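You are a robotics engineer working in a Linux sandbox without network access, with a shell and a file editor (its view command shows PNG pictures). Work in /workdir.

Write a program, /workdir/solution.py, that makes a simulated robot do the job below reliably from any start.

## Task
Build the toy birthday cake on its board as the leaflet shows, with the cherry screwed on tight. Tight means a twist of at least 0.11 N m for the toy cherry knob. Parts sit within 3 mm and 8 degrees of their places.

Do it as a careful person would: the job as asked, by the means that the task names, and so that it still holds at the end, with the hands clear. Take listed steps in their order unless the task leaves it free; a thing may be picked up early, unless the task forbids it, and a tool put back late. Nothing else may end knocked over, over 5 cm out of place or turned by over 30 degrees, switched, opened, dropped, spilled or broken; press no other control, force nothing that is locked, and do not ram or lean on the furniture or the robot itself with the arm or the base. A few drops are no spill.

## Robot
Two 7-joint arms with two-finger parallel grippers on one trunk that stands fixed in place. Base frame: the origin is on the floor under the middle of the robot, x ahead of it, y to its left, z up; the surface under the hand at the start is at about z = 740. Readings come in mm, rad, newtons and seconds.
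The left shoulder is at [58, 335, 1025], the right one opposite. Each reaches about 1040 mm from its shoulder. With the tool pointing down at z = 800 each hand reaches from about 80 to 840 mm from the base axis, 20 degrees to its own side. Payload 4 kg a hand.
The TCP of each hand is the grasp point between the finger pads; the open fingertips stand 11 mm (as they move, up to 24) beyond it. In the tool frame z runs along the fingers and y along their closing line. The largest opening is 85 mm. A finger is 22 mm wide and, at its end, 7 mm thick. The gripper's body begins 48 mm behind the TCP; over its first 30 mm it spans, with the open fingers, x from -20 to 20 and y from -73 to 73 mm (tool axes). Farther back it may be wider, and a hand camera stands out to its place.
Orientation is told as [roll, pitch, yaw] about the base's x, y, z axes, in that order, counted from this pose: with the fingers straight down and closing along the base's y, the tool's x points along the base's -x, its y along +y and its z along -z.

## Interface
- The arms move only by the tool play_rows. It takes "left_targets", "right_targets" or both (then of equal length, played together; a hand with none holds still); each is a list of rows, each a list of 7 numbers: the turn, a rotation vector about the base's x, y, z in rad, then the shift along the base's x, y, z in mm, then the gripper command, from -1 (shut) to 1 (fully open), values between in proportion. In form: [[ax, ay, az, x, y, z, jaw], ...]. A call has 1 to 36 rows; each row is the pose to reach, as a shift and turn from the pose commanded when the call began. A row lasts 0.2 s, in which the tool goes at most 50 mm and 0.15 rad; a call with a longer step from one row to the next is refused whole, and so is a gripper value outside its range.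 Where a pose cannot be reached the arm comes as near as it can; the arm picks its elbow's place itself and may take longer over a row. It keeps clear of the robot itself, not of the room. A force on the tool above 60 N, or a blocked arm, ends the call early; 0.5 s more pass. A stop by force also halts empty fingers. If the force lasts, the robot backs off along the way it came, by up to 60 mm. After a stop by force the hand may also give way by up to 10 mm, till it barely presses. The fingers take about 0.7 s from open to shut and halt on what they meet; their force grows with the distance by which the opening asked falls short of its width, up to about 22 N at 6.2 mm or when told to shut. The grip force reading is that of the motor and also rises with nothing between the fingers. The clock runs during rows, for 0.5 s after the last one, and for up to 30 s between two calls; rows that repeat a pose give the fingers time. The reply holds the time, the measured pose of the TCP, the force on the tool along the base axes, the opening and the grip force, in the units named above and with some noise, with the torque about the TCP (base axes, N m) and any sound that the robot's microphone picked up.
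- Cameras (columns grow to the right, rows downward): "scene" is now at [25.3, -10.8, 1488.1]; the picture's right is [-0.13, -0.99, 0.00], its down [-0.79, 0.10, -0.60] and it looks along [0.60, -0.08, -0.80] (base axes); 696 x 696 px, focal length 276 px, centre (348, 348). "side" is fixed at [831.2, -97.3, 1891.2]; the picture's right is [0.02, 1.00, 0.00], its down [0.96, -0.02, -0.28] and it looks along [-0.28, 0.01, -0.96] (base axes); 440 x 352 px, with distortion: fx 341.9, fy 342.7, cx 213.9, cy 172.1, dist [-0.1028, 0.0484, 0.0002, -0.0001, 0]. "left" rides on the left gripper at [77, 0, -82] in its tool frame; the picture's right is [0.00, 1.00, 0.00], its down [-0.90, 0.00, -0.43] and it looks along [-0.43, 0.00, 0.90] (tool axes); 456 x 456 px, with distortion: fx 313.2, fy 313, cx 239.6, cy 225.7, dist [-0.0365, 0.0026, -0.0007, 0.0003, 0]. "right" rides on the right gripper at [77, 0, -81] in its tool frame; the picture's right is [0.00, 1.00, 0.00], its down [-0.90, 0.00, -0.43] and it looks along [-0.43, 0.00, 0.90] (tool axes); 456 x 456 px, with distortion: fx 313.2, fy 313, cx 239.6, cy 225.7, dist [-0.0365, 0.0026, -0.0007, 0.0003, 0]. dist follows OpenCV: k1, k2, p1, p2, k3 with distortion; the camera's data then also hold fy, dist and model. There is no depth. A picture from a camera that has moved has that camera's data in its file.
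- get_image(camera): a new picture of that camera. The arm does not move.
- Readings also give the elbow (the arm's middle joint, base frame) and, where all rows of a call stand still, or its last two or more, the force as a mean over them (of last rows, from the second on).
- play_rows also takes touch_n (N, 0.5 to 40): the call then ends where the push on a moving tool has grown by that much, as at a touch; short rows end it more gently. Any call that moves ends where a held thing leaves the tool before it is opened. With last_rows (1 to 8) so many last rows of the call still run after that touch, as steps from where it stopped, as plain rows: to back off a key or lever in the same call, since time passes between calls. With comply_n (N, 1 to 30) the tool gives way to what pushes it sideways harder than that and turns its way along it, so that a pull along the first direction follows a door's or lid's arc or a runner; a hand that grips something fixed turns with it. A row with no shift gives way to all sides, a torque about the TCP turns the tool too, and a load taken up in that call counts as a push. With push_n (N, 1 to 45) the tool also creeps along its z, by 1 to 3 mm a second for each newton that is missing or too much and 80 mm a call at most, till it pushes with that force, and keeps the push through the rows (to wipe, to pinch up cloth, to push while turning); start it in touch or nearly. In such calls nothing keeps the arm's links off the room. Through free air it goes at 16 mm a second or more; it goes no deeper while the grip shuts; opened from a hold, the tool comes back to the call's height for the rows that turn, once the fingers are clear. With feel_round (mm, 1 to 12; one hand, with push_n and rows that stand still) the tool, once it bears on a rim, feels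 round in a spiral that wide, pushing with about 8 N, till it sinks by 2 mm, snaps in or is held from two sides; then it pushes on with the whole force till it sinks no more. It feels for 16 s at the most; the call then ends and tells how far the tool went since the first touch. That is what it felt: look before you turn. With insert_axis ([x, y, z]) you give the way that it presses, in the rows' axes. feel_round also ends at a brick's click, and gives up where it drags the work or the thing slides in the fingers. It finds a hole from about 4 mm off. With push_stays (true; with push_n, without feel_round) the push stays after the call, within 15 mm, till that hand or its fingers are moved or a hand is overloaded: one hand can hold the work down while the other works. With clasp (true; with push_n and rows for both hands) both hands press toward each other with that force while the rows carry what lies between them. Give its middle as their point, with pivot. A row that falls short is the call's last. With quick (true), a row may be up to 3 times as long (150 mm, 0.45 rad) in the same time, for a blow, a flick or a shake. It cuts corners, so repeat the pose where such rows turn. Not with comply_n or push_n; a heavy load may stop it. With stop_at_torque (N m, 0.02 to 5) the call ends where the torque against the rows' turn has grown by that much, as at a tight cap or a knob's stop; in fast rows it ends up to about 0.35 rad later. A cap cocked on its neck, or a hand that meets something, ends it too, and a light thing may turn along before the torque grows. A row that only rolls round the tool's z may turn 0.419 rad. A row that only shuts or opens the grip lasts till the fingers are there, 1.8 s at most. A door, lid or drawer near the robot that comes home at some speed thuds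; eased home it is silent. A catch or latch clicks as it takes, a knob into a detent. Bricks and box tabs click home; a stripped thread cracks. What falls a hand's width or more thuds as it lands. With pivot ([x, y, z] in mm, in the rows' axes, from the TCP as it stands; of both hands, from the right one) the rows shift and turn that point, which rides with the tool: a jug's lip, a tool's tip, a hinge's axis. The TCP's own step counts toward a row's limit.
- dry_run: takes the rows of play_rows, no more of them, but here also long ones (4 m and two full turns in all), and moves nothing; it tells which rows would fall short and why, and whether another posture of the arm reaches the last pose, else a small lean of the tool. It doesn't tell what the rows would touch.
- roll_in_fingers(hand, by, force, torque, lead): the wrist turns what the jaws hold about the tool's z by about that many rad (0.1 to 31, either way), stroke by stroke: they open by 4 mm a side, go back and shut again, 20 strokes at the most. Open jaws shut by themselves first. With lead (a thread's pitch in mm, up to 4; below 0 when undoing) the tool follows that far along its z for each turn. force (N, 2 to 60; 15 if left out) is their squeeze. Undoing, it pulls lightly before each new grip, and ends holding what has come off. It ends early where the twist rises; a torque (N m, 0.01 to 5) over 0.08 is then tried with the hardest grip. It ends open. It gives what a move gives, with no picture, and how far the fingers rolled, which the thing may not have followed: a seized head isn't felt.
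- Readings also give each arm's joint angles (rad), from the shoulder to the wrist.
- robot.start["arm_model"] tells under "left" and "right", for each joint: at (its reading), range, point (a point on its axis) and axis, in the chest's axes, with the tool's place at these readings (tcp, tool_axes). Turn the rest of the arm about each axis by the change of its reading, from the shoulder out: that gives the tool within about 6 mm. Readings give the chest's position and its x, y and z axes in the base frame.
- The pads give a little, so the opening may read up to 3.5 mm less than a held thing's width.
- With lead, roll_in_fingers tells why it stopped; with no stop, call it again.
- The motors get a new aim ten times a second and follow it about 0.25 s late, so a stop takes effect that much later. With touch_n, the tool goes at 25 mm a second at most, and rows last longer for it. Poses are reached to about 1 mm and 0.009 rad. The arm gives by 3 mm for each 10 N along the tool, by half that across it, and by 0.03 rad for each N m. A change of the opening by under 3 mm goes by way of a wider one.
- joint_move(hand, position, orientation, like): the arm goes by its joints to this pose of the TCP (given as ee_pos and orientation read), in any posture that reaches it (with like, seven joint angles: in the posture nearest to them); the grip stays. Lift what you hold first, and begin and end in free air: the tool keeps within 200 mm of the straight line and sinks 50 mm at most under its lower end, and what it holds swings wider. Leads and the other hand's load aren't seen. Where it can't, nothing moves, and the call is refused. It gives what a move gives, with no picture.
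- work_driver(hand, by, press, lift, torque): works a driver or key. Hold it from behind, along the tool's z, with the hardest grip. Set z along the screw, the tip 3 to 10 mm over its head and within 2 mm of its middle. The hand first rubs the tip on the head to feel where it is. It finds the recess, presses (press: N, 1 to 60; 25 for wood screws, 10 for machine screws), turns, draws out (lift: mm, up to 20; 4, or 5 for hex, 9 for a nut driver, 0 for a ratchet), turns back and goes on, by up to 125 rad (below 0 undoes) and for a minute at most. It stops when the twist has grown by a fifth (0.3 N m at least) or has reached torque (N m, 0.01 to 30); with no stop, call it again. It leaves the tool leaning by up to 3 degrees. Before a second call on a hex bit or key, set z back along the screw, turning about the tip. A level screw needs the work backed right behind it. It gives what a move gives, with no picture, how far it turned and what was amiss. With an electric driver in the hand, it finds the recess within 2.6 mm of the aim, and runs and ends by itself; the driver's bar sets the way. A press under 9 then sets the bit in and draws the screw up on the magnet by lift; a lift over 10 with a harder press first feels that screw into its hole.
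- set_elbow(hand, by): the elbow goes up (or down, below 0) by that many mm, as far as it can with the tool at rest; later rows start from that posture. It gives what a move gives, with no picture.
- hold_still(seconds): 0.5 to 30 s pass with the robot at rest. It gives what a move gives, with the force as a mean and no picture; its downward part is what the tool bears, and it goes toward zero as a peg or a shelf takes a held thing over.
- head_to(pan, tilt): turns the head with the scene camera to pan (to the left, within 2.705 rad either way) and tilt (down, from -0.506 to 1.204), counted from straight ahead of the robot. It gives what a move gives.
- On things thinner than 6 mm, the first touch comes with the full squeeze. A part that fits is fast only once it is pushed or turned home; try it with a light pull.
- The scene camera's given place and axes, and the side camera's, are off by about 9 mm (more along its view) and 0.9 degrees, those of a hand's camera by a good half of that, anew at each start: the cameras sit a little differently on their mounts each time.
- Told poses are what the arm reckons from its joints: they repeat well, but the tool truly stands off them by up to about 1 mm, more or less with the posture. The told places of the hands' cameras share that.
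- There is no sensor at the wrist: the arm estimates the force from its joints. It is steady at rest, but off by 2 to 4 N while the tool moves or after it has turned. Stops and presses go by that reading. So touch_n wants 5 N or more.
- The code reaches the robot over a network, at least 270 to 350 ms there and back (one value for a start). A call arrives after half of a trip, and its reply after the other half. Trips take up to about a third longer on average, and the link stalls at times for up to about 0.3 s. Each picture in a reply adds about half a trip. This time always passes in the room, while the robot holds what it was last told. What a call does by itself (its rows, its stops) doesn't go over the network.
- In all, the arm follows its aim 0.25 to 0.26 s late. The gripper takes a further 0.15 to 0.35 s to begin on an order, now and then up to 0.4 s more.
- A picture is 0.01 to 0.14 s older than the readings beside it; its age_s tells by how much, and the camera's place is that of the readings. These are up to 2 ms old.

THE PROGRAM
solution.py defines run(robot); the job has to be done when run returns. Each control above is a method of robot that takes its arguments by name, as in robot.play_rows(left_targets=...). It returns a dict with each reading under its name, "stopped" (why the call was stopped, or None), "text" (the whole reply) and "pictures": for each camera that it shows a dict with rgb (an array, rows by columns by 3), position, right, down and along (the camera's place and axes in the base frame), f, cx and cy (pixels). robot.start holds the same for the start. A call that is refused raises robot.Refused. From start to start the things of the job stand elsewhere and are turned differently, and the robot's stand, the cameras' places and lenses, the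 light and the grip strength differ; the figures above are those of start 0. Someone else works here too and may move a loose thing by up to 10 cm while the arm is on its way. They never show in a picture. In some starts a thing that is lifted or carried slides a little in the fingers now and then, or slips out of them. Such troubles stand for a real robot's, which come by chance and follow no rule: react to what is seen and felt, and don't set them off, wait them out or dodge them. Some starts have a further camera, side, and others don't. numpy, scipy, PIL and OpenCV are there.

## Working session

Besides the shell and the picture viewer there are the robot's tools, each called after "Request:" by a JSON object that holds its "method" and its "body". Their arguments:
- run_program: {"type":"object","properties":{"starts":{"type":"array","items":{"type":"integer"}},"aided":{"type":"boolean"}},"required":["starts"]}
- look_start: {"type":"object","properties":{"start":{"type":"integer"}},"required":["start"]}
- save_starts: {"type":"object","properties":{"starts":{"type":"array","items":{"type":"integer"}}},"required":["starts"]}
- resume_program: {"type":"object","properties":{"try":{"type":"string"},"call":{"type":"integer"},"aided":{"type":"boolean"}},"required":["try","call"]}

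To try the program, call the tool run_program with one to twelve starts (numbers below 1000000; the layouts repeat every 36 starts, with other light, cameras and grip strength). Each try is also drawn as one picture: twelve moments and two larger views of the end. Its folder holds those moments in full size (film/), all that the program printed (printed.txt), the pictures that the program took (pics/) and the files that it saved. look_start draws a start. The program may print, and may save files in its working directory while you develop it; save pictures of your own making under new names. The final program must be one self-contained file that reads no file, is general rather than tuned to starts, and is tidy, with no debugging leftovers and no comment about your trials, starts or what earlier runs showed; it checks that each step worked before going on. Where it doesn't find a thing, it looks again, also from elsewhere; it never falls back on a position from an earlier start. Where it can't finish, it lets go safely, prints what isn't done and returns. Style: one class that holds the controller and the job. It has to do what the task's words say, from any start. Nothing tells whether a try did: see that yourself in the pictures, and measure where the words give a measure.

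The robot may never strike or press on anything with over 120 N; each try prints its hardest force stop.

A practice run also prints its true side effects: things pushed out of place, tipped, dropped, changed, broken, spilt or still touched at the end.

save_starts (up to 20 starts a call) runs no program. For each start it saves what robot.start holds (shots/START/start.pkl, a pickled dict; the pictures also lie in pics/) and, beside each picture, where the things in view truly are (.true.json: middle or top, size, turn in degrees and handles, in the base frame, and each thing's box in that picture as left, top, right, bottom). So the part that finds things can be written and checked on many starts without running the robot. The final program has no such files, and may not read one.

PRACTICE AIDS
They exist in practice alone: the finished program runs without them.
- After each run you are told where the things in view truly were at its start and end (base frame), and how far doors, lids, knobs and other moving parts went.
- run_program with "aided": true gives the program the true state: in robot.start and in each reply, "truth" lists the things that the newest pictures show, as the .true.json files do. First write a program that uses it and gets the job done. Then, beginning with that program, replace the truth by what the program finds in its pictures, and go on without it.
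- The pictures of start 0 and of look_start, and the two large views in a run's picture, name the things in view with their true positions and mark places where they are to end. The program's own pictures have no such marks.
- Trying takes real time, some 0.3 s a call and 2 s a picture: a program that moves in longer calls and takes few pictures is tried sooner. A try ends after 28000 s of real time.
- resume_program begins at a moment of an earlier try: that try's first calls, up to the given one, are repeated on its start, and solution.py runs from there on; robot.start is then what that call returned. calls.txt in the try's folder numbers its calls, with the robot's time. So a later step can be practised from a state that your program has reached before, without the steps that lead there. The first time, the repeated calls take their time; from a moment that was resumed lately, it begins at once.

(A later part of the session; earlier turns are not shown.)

```bash
cd /workdir && cat src/d_job.py | sed -n 1,420p
```

```text
# ---------------------------------------------------------------- the job

class CakeBuilder:
    """Finds the parts and sets them into the cake one by one, checking each."""

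    def __init__(self, robot):
        self.robot = robot
        self.reading = robot.start
        self.aim = {hand: self.tool(hand) for hand in SIDE}
        self.opening = dict.fromkeys(SIDE, FULL_GAP)
        self.table = 740.0
        self.fix, self.tint, self.offsets = {}, {}, {hand: [] for hand in SIDE}
        self.board = self.hold = self.working = None
        self.clutter = self.bare = np.zeros((0, 3))
        self.parts = leaflet()

    def run(self):
        try:
            self.survey()
            while self.next_part():
                self.install(self.next_part())
        except (RuntimeError, self.robot.Refused) as trouble:
            print("Stopped:", trouble)
        self.withdraw()
        missing = ", ".join(part.name for part in self.parts if not part.placed)
        print("Not done: " + missing if missing else "The cake is built and the cherry is tight.")

    def withdraw(self):
        """Sets down whatever is held and takes the hands clear."""
        try:
            if self.hold:
                self.put_aside()
            self.change_hands(None)
        except (RuntimeError, self.robot.Refused) as trouble:
            print("Could not take the hands clear:", trouble)

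    # ------------------------------------------------------------ moving

    def tool(self, hand):
        turn = Rotation.from_euler("xyz", self.reading[hand + "_orientation"]).as_rotvec()
        return pose(self.reading[hand + "_ee_pos"], turn) @ DOWNWARD

    def gap(self, hand):
        return self.reading[hand + "_finger_gap"]

    def play(self, hand, path, touching=False, **options):
        """Leads the tool through these poses. False if it was stopped or fell short."""
        jaw = float(np.clip(2 * self.opening[hand] / FULL_GAP - 1, -1, 1))
        path = [T for A, B in zip([self.aim[hand]] + path, path) for T in steps_between(A, B)]
        while path:
            start, rows = self.aim[hand], []
            while path and len(rows) < 36 and (not rows or norm(rows[-1][:3]) < 2.6):
                aim, path = path[0], path[1:]
                rows.append(np.r_[turn_between(start, aim), (aim - start)[:3, 3], jaw].tolist())
            self.reading = self.robot.play_rows(**{hand + "_targets": rows}, **options)
            self.aim[hand], tool = aim, self.tool(hand)
            dbg_move(self, hand, len(rows), options)  # dbg
            if self.reading["stopped"] or "out of reach" in self.reading["text"]:
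                self.aim[hand] = tool
                return False
        if not touching:
            # Rows count from the pose last commanded, which the readings tell only with some scatter.
            off = (tool - aim)[:3, 3]
            trust = 0.35 if norm(off) < 1.4 else 0.9
            self.aim[hand] = nudged(aim, trust * off, trust * turn_between(aim, tool))
        return True

    def move(self, hand, T, step=15, **options):
        return self.play(hand, glide(hand, self.aim[hand], T, step), **options)

    def set_jaws(self, hand, opening):
        self.opening[hand] = opening
        self.play(hand, [self.aim[hand]] * 2, touching=True)

    def swing(self, hand, T):
        """Goes to T by the joints, with the elbow up; where that is refused, by the parking place."""
        for goal in (T, PARKED[hand]):
            angles = Rotation.from_matrix((goal @ DOWNWARD)[:3, :3]).as_euler("xyz")
            with suppress(self.robot.Refused):
                self.reading = self.robot.joint_move(
                    hand=hand, position=goal[:3, 3].tolist(), orientation=angles.tolist(),
                    like=posture(hand, goal).tolist())
                self.aim[hand] = self.tool(hand)
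                break
            log("  NOTE refused")  # dbg
        if not self.move(hand, T, 30) and apart(self.aim[hand], T) > 60:
            raise RuntimeError(f"the {hand} arm finds no way")

    def aloft(self, hand, T, height):
        """T, raised to at least that height over the table."""
        return within_reach(hand, raised(T, max(self.table + height - T[2, 3], 0)))

    def room_at(self, T, gap, obstacles):
        """How far the hand, and what it holds, stay from the obstacles."""
        obstacles = near(obstacles, T[:3, 3], 250)
        room = hand_clearance(T, gap, obstacles)
        if self.hold:
            load = apply(T @ self.hold.pose, self.hold.part.kind.cloud)
            low, high = load.min(0), load.max(0)
            below = near(obstacles, (low + high) / 2, (high - low)[:2] / 2 + 20)
            room = min(room, low[2] - below[:, 2].max(initial=self.table + 70) - 5)
        return room

    def route(self, hand, T):
        """A level path, high enough to clear everything, from over the tool to over T."""
        A, obstacles, routes = self.aim[hand], self.obstacles(), []
        lowest = max(min(A[2, 3], T[2, 3]) - self.table, 100 if self.hold else 150)
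        for height in np.arange(lowest, max(lowest + 1, 340), 20):
            start, end = self.aloft(hand, A, height), self.aloft(hand, T, height)
            straight = [start] + glide(hand, start, end, 30)
            for bow in (0, min(apart(A, T) / 4, 90)):
                path = [within_reach(hand, nudged(P, (-bow * np.sin(np.pi * k / (len(straight) - 1)), 0, 0)))
                        for k, P in enumerate(straight)]
                routes.append((min(self.room_at(P, self.gap(hand), obstacles) for P in path), path))
                if routes[-1][0] > 20:
                    return path
        return max(routes, key=first)[1]

    def travel(self, hand, T, opening=None):
        """Goes up, across and down to T. The jaws take the opening at the top of the way."""
        self.change_hands(hand)
        if self.hold and apart(T, self.aim[hand]) < 20 and norm(turn_between(T, self.aim[hand])) < 0.2:
            self.play(hand, glide(hand, self.aim[hand], T, 10) + [T])
            return
        path = self.route(hand, T)
        arrived = self.play(hand, glide(hand, self.aim[hand], path[0], 25) + path)
        astray = wrap(self.reading[hand + "_joint angles"] - posture(hand, path[-1]))
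        if self.hold and not self.still_held():
            return
        if not arrived or abs(astray).max() > 0.8:
            log("  astray", arrived, astray.round(2).tolist())  # dbg
            self.move(hand, self.aloft(hand, self.aim[hand], 280), 25)
            self.swing(hand, self.aloft(hand, T, 280))
        if opening is not None:
            self.opening[hand] = opening
        self.play(hand, glide(hand, self.aim[hand], T, 20) + [T] * (1 if opening is None else 3))

    def change_hands(self, hand):
        """Lets this hand be the only one over the table."""
        if self.working not in (None, hand):
            self.travel(self.working, PARKED[self.working])
        self.working = hand

    # ------------------------------------------------------------ looking

    def picture(self, hand):
        """A view from a hand. Its camera's place tells the tool's pose better than one reading."""
        view = view_of(self.robot.get_image(camera=hand)["pictures"][hand])
        self.offsets[hand].append((inv(view.camera) @ self.tool(hand) @ MOUNT)[:3, 3])
        view.tool = view.camera @ pose(np.mean(self.offsets[hand], 0)) @ inv(MOUNT)
        view.gap = self.gap(hand)
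        dbg_view(self, hand, view)  # dbg
        return view

    def look(self, hand):
        view = paint(mount(self.picture(hand), self.fix[hand]), self.tint[hand])
        if self.hold:
            view.hand |= grown(silhouette(view, self.hold.part.kind.shape, view.tool @ self.hold.pose), 3)
        return view

    def look_from(self, hand, T):
        self.travel(hand, within_reach(hand, T), None if self.hold else FULL_GAP)
        return self.look(hand) if hand in self.tint else self.picture(hand)

    def known(self, *but):
        """(shape, pose) of the board and of the parts whose places are known."""
        things = [(PLATE[:1], self.board)]
        if self.hold:
            self.hold.part.pose = self.tool(self.hold.hand) @ self.hold.pose
        return things + [(part.kind.shape, part.pose) for part in self.parts
                         if part.pose is not None and not any(part is other for other in but)]

    def obstacles(self, but=None):
        but = self.hold.part if self.hold else but
        clouds = [apply(part.pose, part.kind.cloud) for part in self.parts
                  if part.pose is not None and part is not but]
        return np.concatenate(clouds + [self.clutter, apply(self.board, BOARD_CLOUD)])

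    def spot_board(self, pan):
        """The board's place, roughly, from the head: a wooden round with a bluish ring."""
        self.reading = self.robot.head_to(pan=pan, tilt=0.9)
        view = view_of(self.robot.get_image(camera="scene")["pictures"]["scene"])
        warmth = np.log((view.rgb[..., 0] + 8) / (view.rgb[..., 2] + 8))
        spots = lattice((280, 450, 0), 4) + (620, 0, self.table + BOARD_TOP)
        inner, ring, outer, beyond = (read(warmth, project(view, spots[:, None] + circle(radius, 0, 24)))
                                      for radius in (62, 82.5, 102, 135))
        fits = np.clip(np.minimum(inner, outer) - ring, -0.3, 0.3) + np.clip(outer - beyond, -0.3, 0.3)
        return spin(30 * DEG, spots[fits.sum(1).argmax()] - BOARD_TOP * UP)

    def settle_camera(self, hand):
        """Learns from the board how a hand's camera sits and how it renders colours."""
        for pan in (0.3, -0.3, None):
            top, away = apply(self.board, BOARD_TOP * UP), bearing(hand, self.board[:3, 3])
            views = [self.look_from(hand, viewpoint(top, distance, away + yaw * DEG, tilt * DEG))
                     for distance, yaw, tilt in ((270, -60, 15), (330, 180, -25), (270, 60, 15))]
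            found = calibrate([views[1], views[0], views[2]], self.board)
            log("calibrated", hand, found.support, found.board[:3, 3], yaw_of(found.board) / DEG, (inv(MOUNT) @ found.fix)[:3, 3], np.mean(self.offsets[hand], 0))  # dbg
            if found.support > 0.42:
                self.fix[hand], self.board, self.table = found.fix, found.board, found.board[2, 3]
                self.tint[hand] = table_tint(views, self.board)
                return [paint(view, self.tint[hand]) for view in views]
            if pan is not None:
                self.change_hands(None)
                self.board = self.spot_board(pan)
        raise RuntimeError("the board was not found")

    def scan(self, hand, shift=0):
        """Views of a hand's half of the table."""
        for x, y, yaw, tilt, distance in SCAN:
            target = np.array([x, SIDE[hand] * (y + shift) + 0.6 * self.board[1, 3], self.table])
            yield self.look_from(hand, viewpoint(target, distance, SIDE[hand] * yaw * DEG, tilt * DEG))

    def survey(self):
        for hand in SIDE:
            self.swing(hand, PARKED[hand])
        self.board = self.spot_board(0)
        views = []
        for hand in SIDE:
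            views += self.settle_camera(hand)
            views += self.scan(hand)
        self.recognise(views, lying=False)
        self.clutter, self.bare = clutter_of(
            views, self.table, self.known(), [T for shape, T in self.known() if shape is CANDLE])
        dbg_state(self)  # dbg

    def recognise(self, views, lying=True):
        """Looks in these views for all the parts whose places are not known."""
        lost = [part for part in self.parts if part.pose is None]
        for part, found in zip(lost, find_parts(views, [part.name for part in lost],
                                                self.table, self.known(), lying)):
            part.pose = found and found.pose
            log("  found", part.name, *([round(found.belief, 2), len(found.views), part.pose[:3, 3], round(lean_of(part.pose) / DEG)] if found else ["NONE"]))  # dbg

    def loose(self):
        return [part for part in self.parts if part.pose is not None and not part.placed]

    def lose(self, part):
        log("  LOST", part.name, part.pose[:3, 3])  # dbg
        part.last_seen, part.pose, part.placed = part.pose[:3, 3], None, False

    def overlook(self, spot, distance, turns):
        """Views of a spot from above, one from each side given in turns."""
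        hand, views = "left" if spot[1] > 0 else "right", []
        if self.working and (self.hold or SIDE[self.working] * spot[1] > -100):
            hand = self.working
        for turn in turns:
            ways = [viewpoint(spot, distance, bearing(hand, spot) + np.pi + turn, tilt * DEG)
                    for tilt in (0, -10, -25, -40)]
            steepest = min(ways, key=lambda T: max(apart(T, within_reach(hand, T)), 40))
            views.append(self.look_from(hand, steepest))
        return views

    def missed_in(self, views, but=None):
        """Gives up for lost the loose parts in whose places these views show the bare table."""
        missed = []
        for part in self.loose():
            if part is not but:
                found = sighting(views, part.kind, part.pose, FIXED, self.known(part), (2,))
                if found.seen > 0.7 and found.empty > 0.6:
                    self.lose(part)
                    missed.append(part)
        return missed

    def on_table(self, views, part, trust):
        """(how sure, pose or None) of a lost part, taken to rest on the table."""
        self.recognise(views)
        T, part.pose = part.pose, None
        if T is None:
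            return 0, None
        return trust * sighting(views, part.kind, T, FIXED, self.known(), (2,)).likeness, T

    def review(self, spot, part):
        """Looks afresh at what lies round a spot. Gives (how sure, pose or None) for one lost part."""
        spot = np.r_[spot[:2], self.table + 55]
        views = self.overlook(spot, 320, (-1.5, 0, 1.5))
        self.missed_in(views)
        kind, ranked = part.kind, [(DOUBTFUL, None)]
        if part is self.next_part() and not part.felt_amiss:
            home = self.home_sighting(views, part)
            ranked.append((1.3 * home.likeness, home.pose))
        if max(ranked, key=first)[0] < CERTAIN:
            ranked.append(self.on_table(views, part, 1.1))
        if max(ranked, key=first)[0] < CERTAIN:
            others = self.known(part) + [(PLATE + PEGS, self.board)]
            found = find_tumbled(views, kind, spot, self.table, others)
            ranked += [(found.likeness, found.pose)] if found and found.likeness > 0.45 else []
        if max(ranked, key=first)[0] < CERTAIN - 0.1:
            # The views disagree about a part that still rolls, so the newest is asked alone.
            ranked.append(self.on_table(views[-1:], part, 1.2))
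        sureness, T = max(ranked, key=first)
        if T is not None and kind.shape is SLICE and upside_down(views, kind, T):
            T = T @ TURNED_OVER
        log("  NOTE review", views[0].name, *["%.2f %s lean %d |" % (f, T[:3, 3].round(1), lean_of(T) / DEG) for f, T in ranked[1:]], T is not None and int(lean_of(T) / DEG))  # dbg
        [dbg_draw(view, "review", part, T, (kind.shape, T)) for view in views if T is not None]  # dbg
        dbg_guard()  # dbg
        return sureness, T

    def leads(self, part, afresh):
        """The spots at which a lost part may be: where it was, what a scan shows, and the board.

        afresh: tell all the loose parts apart anew, since it may have been taken for another.
        """
        if part.last_seen is not None:
            yield part.last_seen
        hands = sorted(SIDE, key=lambda hand: hand != self.working)
        for group in [hands] if afresh else zip(hands):
            views = [view for hand in group for view in self.scan(hand, 70 if afresh else -70)]
            for other in self.loose() if afresh else ():
                self.lose(other)
            self.recognise(views)
            if part.pose is not None:
                spot, part.pose = part.pose[:3, 3], None
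                yield spot
        yield self.board[:3, 3]

    def search(self, part):
        """Finds a part that is not where it was thought to be."""
        print(f"Looking for the {part.name}.")
        best = (0, None)
        for afresh in (False, True):
            for spot in self.leads(part, afresh):
                best = max(best, self.review(spot, part), key=first)
                if best[0] > CERTAIN - 0.1:
                    break
            if best[0] > SURE:
                break
        part.pose, part.reviewed = best[1], True
        if part.pose is None:
            raise RuntimeError(f"the {part.name} was not found")

    def confirm(self, part, view):
        """Checks the loose parts in a view. True if this one, and all round it, are where they were."""
        missed = self.missed_in([view], part)
        if missed:
            missed[0].pose = self.review(missed[0].last_seen, missed[0])[1]
            return False
        kind, others = part.kind, self.known(part)
        guesses = [part.pose] + [slid(view, kind.shape, part.pose, reach, others)[1]
                                 for reach in ((10, 35) if lean_of(part.pose) > 45 * DEG else (10,))]
        found = max((sighting([view], kind, T, resting_doubt(kind, T), others, (5, 4, 3, 2, 2))
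                     for T in guesses), key=support_of)
        log("  confirm", view.name, "sup %.2f bel %.2f seen %.2f" % (found.support, found.belief, found.seen), (found.pose - part.pose)[:3, 3])  # dbg
        dbg_draw(view, "confirm", part, part.pose, (part.kind.shape, found.pose))  # dbg
        if found.support * (1 - found.empty) < (DOUBTFUL if part.reviewed else SURE):
            self.lose(part)
            return False
        part.pose, part.reviewed = found.pose, False
        return True

    def cake(self):
        """The pegs and the slices on the board as one shape, and the things that may hide it."""
        slices = [part for part in self.parts if part.placed and part.kind.shape is SLICE]
        return sum((slice_shape(part.seat) for part in slices), PEGS), self.known(*slices)[1:]

    def board_in(self, view):
        """The board's pose as a view shows it, or None if it has been moved away."""
        marks, others = self.cake()
        doubt = doubts(0.5, 0.5, 0.15, 0, 0, 0.1)
        same, shifted = (fit([view], PLATE + marks, T, doubt, others, (3, 3, 2, 2))
                         for T in (self.board, slid(view, PLATE + marks, self.board, 12, others)[1]))
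        log("  board", view.name, *["sup %.2f seen %.2f %s" % (f.support, f.seen, (f.pose - self.board)[:3, 3].round(1)) for f in (same, shifted)])  # dbg
        found = shifted if shifted.support > same.support + 0.1 else same
        if found.support < DOUBTFUL or apart(found.pose, self.board) > 3:
            return None
        self.board = nudged(self.board, (0.3, 0.3, 0) * (found.pose - self.board)[:3, 3])
        return found.pose

    def refind_board(self):
        """Finds the board anew, with all that is built on it."""
        views, marks = self.overlook(self.board[:3, 3], 360, (-1, 1)), self.cake()[0]
        _, T = slid(views[0], PLATE[:1], self.board, 130)
        T = fit(views, PLATE, T, doubts(3, 3, 0.1, 0, 0, 0)).pose
        same, moved = (fit(views, PLATE + marks, guess, doubts(3, 3, 0.1, 0, 0, 2))
                       for guess in (self.board, turned_to(views, T, marks)))
        found = moved if moved.support > same.support + 0.02 else same
        log("  NOTE board", *["%.2f %s %.1f" % (f.support, f.pose[:3, 3].round(1), yaw_of(f.pose) / DEG) for f in (same, moved)])  # dbg
        if found.support > DOUBTFUL:
            for part in self.parts:
                if part.placed:
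                    part.pose = found.pose @ inv(self.board) @ part.pose
            self.board = found.pose

    # ------------------------------------------------------------ taking a part

    def next_part(self):
        return next((part for part in self.parts if not part.placed), None)

    def install(self, part):
        log("=====", part.name, self.reading["clock"])  # dbg
        dbg_state(self)  # dbg
        for _ in range(12):
            if part.pose is None:
                self.search(part)
            if self.at_home(part):
                part.placed = self.make_fast(part)
                if part.placed:
                    return
                self.lose(part)
                self.refind_board()
                continue
            taking, stopover = self.plan(part)
            if not self.take(part, taking):
                continue
            if stopover is not None:
                self.put_aside(stopover)
            elif self.insert(part):
                self.check_seat(part, taking.hand)
        raise RuntimeError(f"the {part.name} could not be made fast in its place")

    def free_spots(self, part):
        """A few spots with room round them where both hands can work."""
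        spots = self.bare[(self.bare[:, 0] > 370) & (self.bare[:, 0] < 640)]
        room = cKDTree(self.obstacles(part)[:, :2]).query(spots[:, :2])[0]
        worth, chosen = np.minimum(room, 85) - 0.07 * abs(spots[:, 1]), []
        for spot in spots[np.argsort(-worth)[:400]]:
            if len(chosen) < 4 and all(norm(spot - other) > 90 for other in chosen):
                chosen.append(np.r_[spot[:2], self.table])
        return chosen
```

```bash
cd /workdir && cat src/d_job.py | sed -n 420,781p; cat dbg.py
```

```text
        return chosen

    def plan(self, part):
        """How to take a part, and where to put it for a new grasp if no one grasp will do."""
        kind, obstacles = part.kind, self.obstacles(part)
        takings = grasps(kind, part.pose, self.floor(part), obstacles, False)
        for taking, miss in product(takings, part.misses):
            taking.cost += 5 * (taking.grip is miss.grip and abs(taking.tool[:, 1] @ miss.tool[:, 1]) > 0.8)
        settings = grasps(kind, self.goal(part), self.table, obstacles, True)
        plans = [(*cheapest(takings, settings), None)]
        upright = lean_of(part.pose) < 45 * DEG
        for rest in kind.rests[:1] if upright else kind.rests + [TIPPED] * (kind.shape is CHERRY):
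            # A part that stands on its pin falls over easily.
            bother = 12 if kind.entry == PIN and not lean_of(rest) else 6
            if min(plans, key=first)[0] < bother + (1 if upright else 6):
                continue
            yaws = np.arange(0, 6.28 if lean_of(rest) else kind.step or DEG, 40 * DEG)
            for spot, yaw in product(self.free_spots(part), yaws):
                stopover = spin(yaw, spot) @ rest
                there = grasps(kind, stopover, self.table, obstacles, False)
                cost, taking = cheapest(takings, there)
                onward = min(cheapest(there, settings)[0], 16 * lean_of(rest) or np.inf)
                plans.append((cost + bother + onward, taking, stopover))
        cost, taking, stopover = min(plans, key=first)
        if cost == np.inf:
            raise RuntimeError(f"the {part.name} lies out of reach")
        log("  plan %.1f (direct %.1f)" % (cost, plans[0][0]), taking.key[:2], round(taking.key[2] / DEG), part.pose[:3, 3], "pick %.1f" % taking.cost, "" if stopover is None else ("RELAY", stopover[:3, 3], round(lean_of(stopover) / DEG)))  # dbg
        return taking, stopover

    def floor(self, part):
        """The height of what a loose part lies on."""
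        return max(self.table, apply(part.pose, part.kind.cloud)[:, 2].min() - 1)

    def hover(self, hand, T):
        """The lowest pose over T at which the jaws can open wide for a look."""
        obstacles = near(self.obstacles(), T[:3, 3], 250)
        ways = [within_reach(hand, nudged(T, lift * approach_of(T))) for lift in range(50, 160, 15)]
        return next((P for P in ways if hand_clearance(P, FULL_GAP, obstacles) > 10), ways[-1])

    def take(self, part, taking):
        """Looks at a part afresh, grips it and lifts it. True if it is in the hand."""
        hand, width, planned = taking.hand, taking.grip.width, part.pose
        self.travel(hand, self.hover(hand, taking.tool), FULL_GAP)
        if not self.confirm(part, self.look(hand)):
            return False
        T = part.pose @ inv(planned) @ taking.tool
        T = raised(T, max(self.floor(part) + 1.5 - pad_bottom(T, width), 0))
        above = nudged(T, 50 * approach_of(T))
        self.opening[hand] = width + ROUND_PART
        self.play(hand, [self.aim[hand]] + glide(hand, self.aim[hand], above, 20))
        if self.move(hand, T, 5, touch_n=8) or norm((self.tool(hand) - T)[:3, 3]) < 3.5:
            self.set_jaws(hand, width - SQUEEZE)
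            if -(5 if taking.grip.places else 7) < self.gap(hand) - width < 3:
                held = inv(self.tool(hand)) @ part.pose
                held[1, 3] = (inv(T) @ part.pose)[1, 3]
                self.hold, part.felt_amiss = Record(hand=hand, part=part, width=width, pose=held), False
                self.play(hand, glide(hand, self.aim[hand], raised(self.aim[hand], 18), 6)
                          + glide(hand, raised(self.aim[hand], 18), raised(T, 50), 16))
                return self.still_held()
            self.set_jaws(hand, width + ROUND_PART)
        log("  MISSED")  # dbg
        part.misses.append(taking)
        self.move(hand, above)
        self.lose(part)
        return False

    def still_held(self):
        """False, and the part is given up for lost, once the jaws have closed on nothing."""
        hold = self.hold
        if hold and self.reading["stopped"]:
            self.reading = self.robot.hold_still(seconds=0.5)
        if hold and self.gap(hold.hand) < hold.width - 9:
            hold.part.pose, self.hold = self.tool(hold.hand) @ hold.pose, None
            print(f"The {hold.part.name} slipped out of the fingers.")
            log("  DROPPED")  # dbg
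            self.lose(hold.part)
        return self.hold is not None

    def gauge_hold(self, view):
        """Updates from a view how the part sits in the fingers. False if that is left in doubt."""
        hold = self.hold
        shape, T = hold.part.kind.shape, view.tool @ hold.pose
        grip = view.tool @ pose((0, 0, fingertip(hold.width) - 8))
        grip[:3, 2] = approach_of(grip)
        grip[:3, 0] = np.cross(grip[:3, 1], grip[:3, 2])
        firm = fit([view], shape, T, doubts(0.8, 0.3, 0.2, 0, 0.3, 1), grip=grip)
        moves, guesses = lattice((6, 0, 16), 0.7), []
        for pitch in np.arange(-30, 31, 5) * DEG:
            turned = nudged(T, turn=pitch * grip[:3, 1], about=grip[:3, 3])
            fits = slide(view, outline(view, shape, turned, held=True), moves @ grip[:3, :3].T)
            fits *= 1 - 0.04 * abs(moves[:, 0]) - 0.2 * abs(pitch)
            guesses.append((fits.max(), nudged(turned, grip[:3, :3] @ moves[fits.argmax()])))
        starts = [firm.pose] + [guess for _, guess in sorted(guesses, key=first)[-3:]]
        slipped = max((fit([view], shape, start, doubts(0.5, 0.3, 3, 0, 3, 1), grip=grip)
                       for start in starts), key=support_of)
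        found = slipped if slipped.support > firm.support + (0.06 if shape is SLICE else 0.15) else firm
        log("  hold", view.name, *["%.2f %s %.1f" % (f.support, (inv(grip) @ f.pose @ inv(T) @ grip)[:3, 3].round(1), turn_between(T, f.pose) @ grip[:3, 1] / DEG) for f in (firm, slipped)], "SLIPPED" * (found is slipped))  # dbg
        dbg_draw(view, "hold", hold.part, T, (shape, found.pose), (PLATE + PEGS, self.board))  # dbg
        hold.pose = inv(view.tool) @ found.pose
        if shape is CHERRY:
            # One view of a ball does not tell a slide downward from one sideways.
            return norm(middle_of(hold.part.kind, found.pose - T)) < 2.5
        return shape is not SLICE or found.support > 0.45

    # ------------------------------------------------------------ setting a part

    def goal(self, part, board=None):
        """Where a part belongs: its seat, centred on the part that it goes onto."""
        T = (self.board if board is None else board) @ part.seat
        if part.host is not None:
            T[:2, 3] = part.host.pose[:2, 3]
        return T

    def alike(self, goal):
        """The tool poses that bring the held part to a goal, or to a pose that looks the same."""
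        step = (self.hold.part.kind.step or 7.5 * DEG) if lean_of(goal) < 45 * DEG else 2 * np.pi
        return [goal @ spin(yaw) @ inv(self.hold.pose) for yaw in np.arange(0, 6.28, step)]

    def nearest(self, goal):
        return min(self.alike(goal), key=lambda T: norm(turn_between(T, self.aim[self.hold.hand])))

    def setting(self, goal, lift):
        """(cost, tool pose) of the best way to bring the held part to a goal."""
        hold, obstacles = self.hold, near(self.obstacles(), goal[:3, 3], 230)
        roll = posture(hold.hand, self.aim[hold.hand])[6]
        return min(((effort(hold.hand, T, hold.width + LET_GO, lift, obstacles)
                     + 0.15 * abs(posture(hold.hand, T)[6] - roll)
                     + 100 * (hand_bottom(T, hold.width) < self.table + 3), T)
                    for T in self.alike(goal)), key=first)

    def let_go(self):
        hand, part = self.hold.hand, self.hold.part
        part.pose, opening, self.hold = self.tool(hand) @ self.hold.pose, self.hold.width + LET_GO, None
        self.set_jaws(hand, opening)

    def put_aside(self, goal=None):
        """Sets the held part down on the table: at the goal, or else at the best free spot."""
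        hand, part = self.hold.hand, self.hold.part
        goals = [goal] if goal is not None else [
            spin(yaw * DEG, spot) @ rest
            for spot in self.free_spots(part) for yaw in range(0, 360, 45) for rest in part.kind.rests]
        ways = [(*self.setting(goal, 30), lean_of(goal)) for goal in goals]
        _, T, _ = min(ways, key=lambda way: way[0] + 10 * way[2])
        self.travel(hand, raised(T, 30))
        if not self.still_held():
            return
        grasp = self.hold.pose
        self.gauge_hold(self.look(hand))
        T = T @ grasp @ inv(self.hold.pose)
        self.move(hand, raised(T, 20))
        if not self.move(hand, T, 4, touch_n=6):
            left = self.aim[hand][2, 3] - T[2, 3]
            self.move(hand, raised(self.aim[hand], -min(left, 2.5)), 2, touching=True)
        if self.still_held():
            self.let_go()
            if lean_of(part.pose) < 45 * DEG:
                part.pose = spin(yaw_of(part.pose), (*part.pose[:2, 3], self.table))
            self.move(hand, nudged(self.aim[hand], 50 * approach_of(T)))

    def line_up(self, part):
        """Brings the held part over its place and looks. The tool pose that seats it, or None."""
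        hand, lift = self.hold.hand, part.kind.entry + 18
        for attempt in range(4):
            cost, T = self.setting(self.goal(part), lift)
            log("  setting %.1f" % cost)  # dbg
            if cost > 45:
                break
            self.travel(hand, raised(T, lift))
            if not self.still_held():
                return None
            view = self.look(hand)
            if not self.gauge_hold(view):
                break
            if part.kind.shape is SLICE and upside_down([view], part.kind, view.tool @ self.hold.pose):
                log("  NOTE upside down")  # dbg
                self.hold.pose = self.hold.pose @ TURNED_OVER
                break
            board = self.board_in(view)
            if board is None and attempt == 0:
                self.refind_board()
                if not self.still_held():
                    return None
                continue
            if part.host is not None:
                self.refit(part.host, view)
            T = self.nearest(self.goal(part, board))
            if apart(T, view.tool) < 6 and norm(turn_between(T, view.tool)) < 6 * DEG:
                return T
        self.put_aside()
        return None

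    def refit(self, part, view):
        """Updates the pose of a part in the cake, within the play that it has there."""
        found = fit([view], part.kind.shape, part.pose, doubts(0.4, 0.4, 0, 0, 0, 1.5),
                    self.known(part), (4, 3, 2, 2))
        log("  host sup %.2f seen %.2f" % (found.support, found.seen), (found.pose - self.board @ part.seat)[:3, 3])  # dbg
        if found.support > 0.35 and apart(found.pose, self.board @ part.seat) < 2.5:
            part.pose = found.pose

    def insert(self, part):
        """Lowers the held part into its place. True once it is let go there."""
        for _ in range(3 if part.kind.entry == PIN else 2):
            T = self.line_up(part)
            if T is not None and self.feel_in(raised(T, THREAD) if part.kind.shape is CHERRY else T):
                self.let_go()
                return True
            if self.still_held():
                self.refind_board()
            if not self.still_held():
                return False
        self.put_aside()
        if part.pose is not None:
            self.lose(part)
        return False

    def lower(self, hand, T, step, harder):
        """Goes down toward T till the tool touches, and gives the height left.

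        If that lies within the range harder, it first tries once more with more force.
        """
        for force in (7, 12):
            arrived = self.move(hand, T, step, touch_n=force, touching=True)
            left = self.tool(hand)[2, 3] - T[2, 3]
            if arrived or not harder[0] < left < harder[1] or (self.hold and not self.still_held()):
                break
        return left

    def lead_in(self, T):
        """Lowers a slice between its neighbours, a little outward where the gap is wider, to over its peg.

        Gives the height left.
        """
        hand, wide = self.hold.hand, nudged(T, 4 * self.goal(self.hold.part)[:3, 0])
        self.move(hand, raised(wide, TIER + 4), 8)
        return PEG + 2 + self.lower(hand, raised(wide, PEG + 2), 3, (0, 0))

    def feel_in(self, T):
        """Lowers the tool to T. Where the held part snags, tries round the spot where it got deepest."""
        hand, entry = self.hold.hand, self.hold.part.kind.entry
        # A part on a pin tips in the fingers when it is pressed on the mouth of its hole.
        pinned = entry == PIN
        axes = np.array([unit(np.cross(T[:3, 1], UP)), T[:3, 1]])
        left = self.lead_in(T) if self.hold.part.kind is KINDS["pink slice"] else entry
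        centre, deepest, tried = np.array([0.5 * pinned, 0]), np.inf, []
        while len(tried) < (7 if pinned else 11):
            offsets = [at for at in centre + FEELING if all(norm(at - other) > 0.6 for other in tried)]
            if not offsets:
                break
            tried.append(offsets[0])
            goal = nudged(T, offsets[0] @ axes)
            start = raised(goal, 4 + (left if norm(offsets[0] - centre) < 2 else max(left, entry)))
            free = raised(self.aim[hand], max(start[2, 3] - self.aim[hand][2, 3], 0))
            self.play(hand, glide(hand, self.aim[hand], free, 8) + glide(hand, free, start, 8))
            left = 1 + self.lower(hand, raised(goal, 1), 2 if pinned else 3, (0, 8 if pinned else np.inf))
            log("  left %.1f" % left, "SNAG" * int(left >= 4), offsets[0])  # dbg
            if not self.still_held():
                return False
            if left < (7 if pinned else 4):
                self.move(hand, raised(goal, max(left - 3.5, -1)), 2, touching=True)
                return True
            if left < deepest - (2.5 if pinned else 0.8):
                centre, deepest = offsets[0], left
        self.move(hand, raised(self.aim[hand], max(entry + 12 - left, 5)), 8)
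        return False

    def at_home(self, part):
        off, loose = inv(self.goal(part)) @ part.pose, THREAD * (part.kind.shape is CHERRY)
        return (norm(off[:2, 3]) < 3 and -3 < off[2, 3] < 3 + loose and lean_of(off) < 6 * DEG
                and abs(wrap(yaw_of(off), part.kind.step or DEG)) < 7 * DEG)

    def home_sighting(self, views, part):
        """How well the views show a part in its place; the cherry may be anywhere on its thread."""
        heights = np.linspace(0, THREAD, 4) if part.kind.shape is CHERRY else [0]
        return max((sighting(views, part.kind, raised(self.goal(part), z), doubts(0.7, 0.7, 0.1, 0, 0, 2),
                             self.known(part)) for z in heights), key=support_of)

    def check_seat(self, part, hand):
        """Looks at a part that was let go, and gives it up for lost unless it plainly sits in its place."""
        self.move(hand, self.hover(hand, self.aim[hand]))
        self.set_jaws(hand, FULL_GAP)
        view, goal = self.look(hand), self.goal(part)
        home = self.home_sighting([view], part)
        free = max((sighting([view], part.kind, raised(goal, z), doubts(2, 2, 4, 4, 4, 4), self.known(part))
                    for z in (0, 6, 12)), key=support_of)
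        log("  seated", view.name, *["sup %.2f bel %.2f seen %.2f %s lean %.1f |" % (f.support, f.likeness, f.seen, (f.pose - goal)[:3, 3].round(1), lean_of(f.pose) / DEG) for f in (home, free)])  # dbg
        dbg_draw(view, "seated", part, goal, (part.kind.shape, home.pose))  # dbg
        part.pose = home.pose
        least = 0.4 if part.kind.shape is BERRY else max(SURE, 0.62 * free.support)
        if home.likeness < least or not self.at_home(part):
            self.lose(part)

    # ------------------------------------------------------------ making a part fast

    def make_fast(self, part):
        """The last touch to a part that was seen in its place. False if it does not feel right."""
        if part.kind.shape is CHERRY:
            return self.screw(part)
        return part.kind.shape is not BERRY or self.press(part)

    def press(self, berry):
        """Presses a berry home with the shut fingers, and feels by its height that it has not fallen."""
        tip = apply(self.goal(berry), berry.kind.height * UP)
        obstacles, ways = near(self.obstacles(berry), tip, 230), []
        for hand, yaw, tilt in product(SIDE, np.arange(0, 360, 15) * DEG, (0, -15 * DEG)):
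            T = tool_pose(tip, yaw, tilt) @ pose(-fingertip(0) * UP)
            roll = posture(hand, T)[6] - posture(hand, self.aim[hand])[6]
            cost = effort(hand, T, 0, 30, obstacles) + 0.15 * abs(roll) + (hand != self.working)
            ways.append((cost, hand, T))
        _, hand, T = min(ways, key=first)
        self.travel(hand, raised(T, 20), 0)
        height = self.lower(hand, raised(T, -5), 2, (7, np.inf)) - 5
        log("  pressed %.1f" % height, "NOTE" * int(abs(height) > 1.5))  # dbg
        self.move(hand, raised(T, 20))
        berry.felt_amiss = not -3.5 < height < 2
        return not berry.felt_amiss

    def screw(self, cherry):
        """Rolls the cherry down the stud. True once it is down and has stopped a hard twist three times."""
        width, goal = cherry.kind.grips[0].width, self.goal(cherry)
        place = apply(goal, (4.5 + fingertip(width)) * UP)
        over = {hand: tool_pose(place, bearing(hand, place) + np.pi) for hand in SIDE}
        hand = min(SIDE, key=lambda hand: strain(hand, over[hand]) + (hand != self.working))
        self.travel(hand, raised(over[hand], 45), width + ROUND_PART)
        turns, stops = 0.0, 0
        for _ in range(20):
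            if not self.move(hand, over[hand], 10):
                return False
            if stops == 3:
                return self.ease_back(cherry, hand, turns)
            self.reading = self.robot.roll_in_fingers(hand=hand, by=2 * np.pi, lead=PITCH,
                                                      torque=TIGHT * (2.5 if turns < 8 else 1.6))
            rolled, why = self.reading["fingers rolled"], str(self.reading["stopped"])
            turns += rolled / (2 * np.pi)
            stops = (stops * (rolled < 1) + 1) * ("twist" in why)
            self.aim[hand] = self.tool(hand)
            log("  rolled", self.reading["clock"], rolled, self.reading["strokes"], why, (self.aim[hand] - over[hand])[:3, 3])  # dbg
            dbg_move(self, hand, 0, {})  # dbg
            wrist = self.reading[hand + "_joint angles"][6]
            if abs(wrist) > 1.5:
                self.play(hand, [nudged(self.aim[hand], turn=SIDE[hand] * wrist / 2 * UP)])
            if "nothing" in why:
                break
        self.set_jaws(hand, width + ROUND_PART)
        return False

    def ease_back(self, cherry, hand, turns):
        """Turns cherry and core back from the end of the core's play. True if the cherry is fully down."""
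        width, goal = cherry.kind.grips[0].width, self.goal(cherry)
        self.set_jaws(hand, width - SQUEEZE)
        self.move(hand, nudged(self.aim[hand], turn=4.5 * DEG * UP), touching=True)
        self.set_jaws(hand, width + ROUND_PART)
        view = self.look(hand)
        found = max((fit([view], CHERRY, raised(goal, z), doubts(0.4, 0.4, 3, 0, 0, 0), grip=goal)
                     for z in (0, 3, THREAD)), key=support_of)
        log("  cherry", view.name, "sup %.2f" % found.support, (found.pose - goal)[:3, 3])  # dbg
        dbg_draw(view, "cherry", cherry, goal, (CHERRY, found.pose))  # dbg
        cherry.pose = goal
        return min(found.pose[2, 3] - goal[2, 3], THREAD + 2 - PITCH * turns) < 3


def run(robot):
    CakeBuilder(robot).run()


import pickle as _pickle, time as _time
np.set_printoptions(suppress=True, precision=1, linewidth=200)
_D = Record(log=None, n=0, states=0, t=_time.time())
def log(*a):
    if _D.log is None: _D.log = open('log.txt', 'w')
    print(*a, file=_D.log, flush=True)
def dbg_move(s, hand, n, options):
    r = s.reading; aim, tool = s.aim[hand], s.tool(hand)
    extra = [x for x in r['text'].split('\n') if not x.startswith(('left_', 'right_', 'clock', 'chest', 'head', 'left joints', 'right joints', 'stops so far'))]
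    log('      .', r['clock'], hand[0], n, aim[:3, 3], 'e', (tool - aim)[:3, 3], 'F', np.array(r[hand + '_ft_force']), 'Tz', r[hand + '_ft_torque'][2], 'gap', r[hand + '_finger_gap'], 'f', r[hand + '_finger_force'], *options.values(), *['>> ' + x[:100] for x in extra])
def dbg_view(s, hand, v):
    _D.n += 1; v.name = 'p%d' % _D.n
    log('      pic', v.name, hand, s.gap(hand), s.offsets[hand][-1].round(2).tolist())
def dbg_draw(v, tag, part, guess, *items):
    _D.fits = getattr(_D, 'fits', []) + [(int(v.name[1:]), tag, part.name, guess, items[0][1], _D.states - 1)]
    _pickle.dump(_D.fits, open('fits.pkl', 'wb'))
    im = cv2.resize((255 * (np.clip(v.tone ** 2 - 10, 0, 255) / 255) ** .7).astype('u1')[..., ::-1], None, fx=2, fy=2, interpolation=cv2.INTER_CUBIC)
    for sh, T in items:
        for p in outline(v, sh, T, held=True).pixels: cv2.circle(im, tuple(int(x) for x in (p + .5) * 2), 2, (0, 255, 0), -1)
    cv2.imwrite(v.name + '.jpg', im)
def dbg_state(s):
    _D.states += 1
    log('      state', _D.states, 'wall %d cpu %d MB %d' % (_time.time() - _D.t, _time.process_time(), __import__('resource').getrusage(0).ru_maxrss // 1024))
    idx = lambda p: [i for i, q in enumerate(s.parts) if q is p][0]
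    d = {k: v for k, v in vars(s).items() if k not in ('robot', 'reading', 'parts', 'hold')}
    d['parts'] = [(p.pose, p.placed) for p in s.parts]; d['clock'] = s.reading['clock']
    _D.all = getattr(_D, 'all', []) + [_pickle.loads(_pickle.dumps(d))]
    for o in _D.all[1:]: o['clutter'], o['bare'] = _D.all[0]['clutter'], _D.all[0]['bare']
    _pickle.dump(_D.all, open('states.pkl', 'wb'))

def _resume(s):
    import os, json
    if s.reading['clock'] < 1: return False
    run, *undo = open('/workdir/resume.txt').read().split()
    d = min(_pickle.load(open(f'/workdir/runs/{run}/states.pkl', 'rb')), key=lambda d: abs(d['clock'] - s.reading['clock']))
    for p, (T, placed) in zip(s.parts, d.pop('parts')): p.pose, p.placed = T, placed
    for k in undo: s.parts[int(k)].placed = False
    d.pop('clock'); vars(s).update(d); s.aim = {h: s.tool(h) for h in SIDE}; dbg_state(s)
    return True
_survey = CakeBuilder.survey
CakeBuilder.survey = lambda s: _resume(s) or _survey(s)

import os as _os, json as _json
_line_up = CakeBuilder.line_up
def _dropping(s, part):
    if not hasattr(_D, 'drops'):
        _D.rng = np.random.default_rng(int(abs(s.fix['left'][:3, 3]).sum() * 1e4) + int(_time.time()))
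        cfg = _json.load(open('/workdir/drops.json')) if _os.path.exists('/workdir/drops.json') else {'p': [0] * 19, 'r': [0, 1]}
        _D.cfg = cfg; _D.drops = {i for i in range(19) if _D.rng.random() < cfg['p'][i]}
    i = [k for k, q in enumerate(s.parts) if q is part][0]
    if i in _D.drops:
        _D.drops.discard(i); hand = s.hold.hand; lift = part.kind.entry + 18
        T = raised(s.setting(s.goal(part), lift)[1], lift); path = s.route(hand, T); r = _D.rng.uniform(*_D.cfg['r'])
        path = [P for P in path if apart(P, T) > r] or path[:1]
        s.play(hand, glide(hand, s.aim[hand], path[0], 25) + path)
        if s.still_held():
            w = s.hold.width; s.set_jaws(hand, w + 4); s.set_jaws(hand, w - 13)
            log('  NOTE emulated drop at %d mm' % apart(path[-1], T), (s.tool(hand) @ s.hold.pose)[:3, 3])
        if not s.still_held(): return None
    return _line_up(s, part)
CakeBuilder.line_up = _dropping
def dbg_guard():
    _D.rev = (_D.states, getattr(_D, 'rev', (0, 0))[1] * (getattr(_D, 'rev', (0, 0))[0] == _D.states) + 1)
    if _D.rev[1] > 9: raise RuntimeError('debug guard')
```

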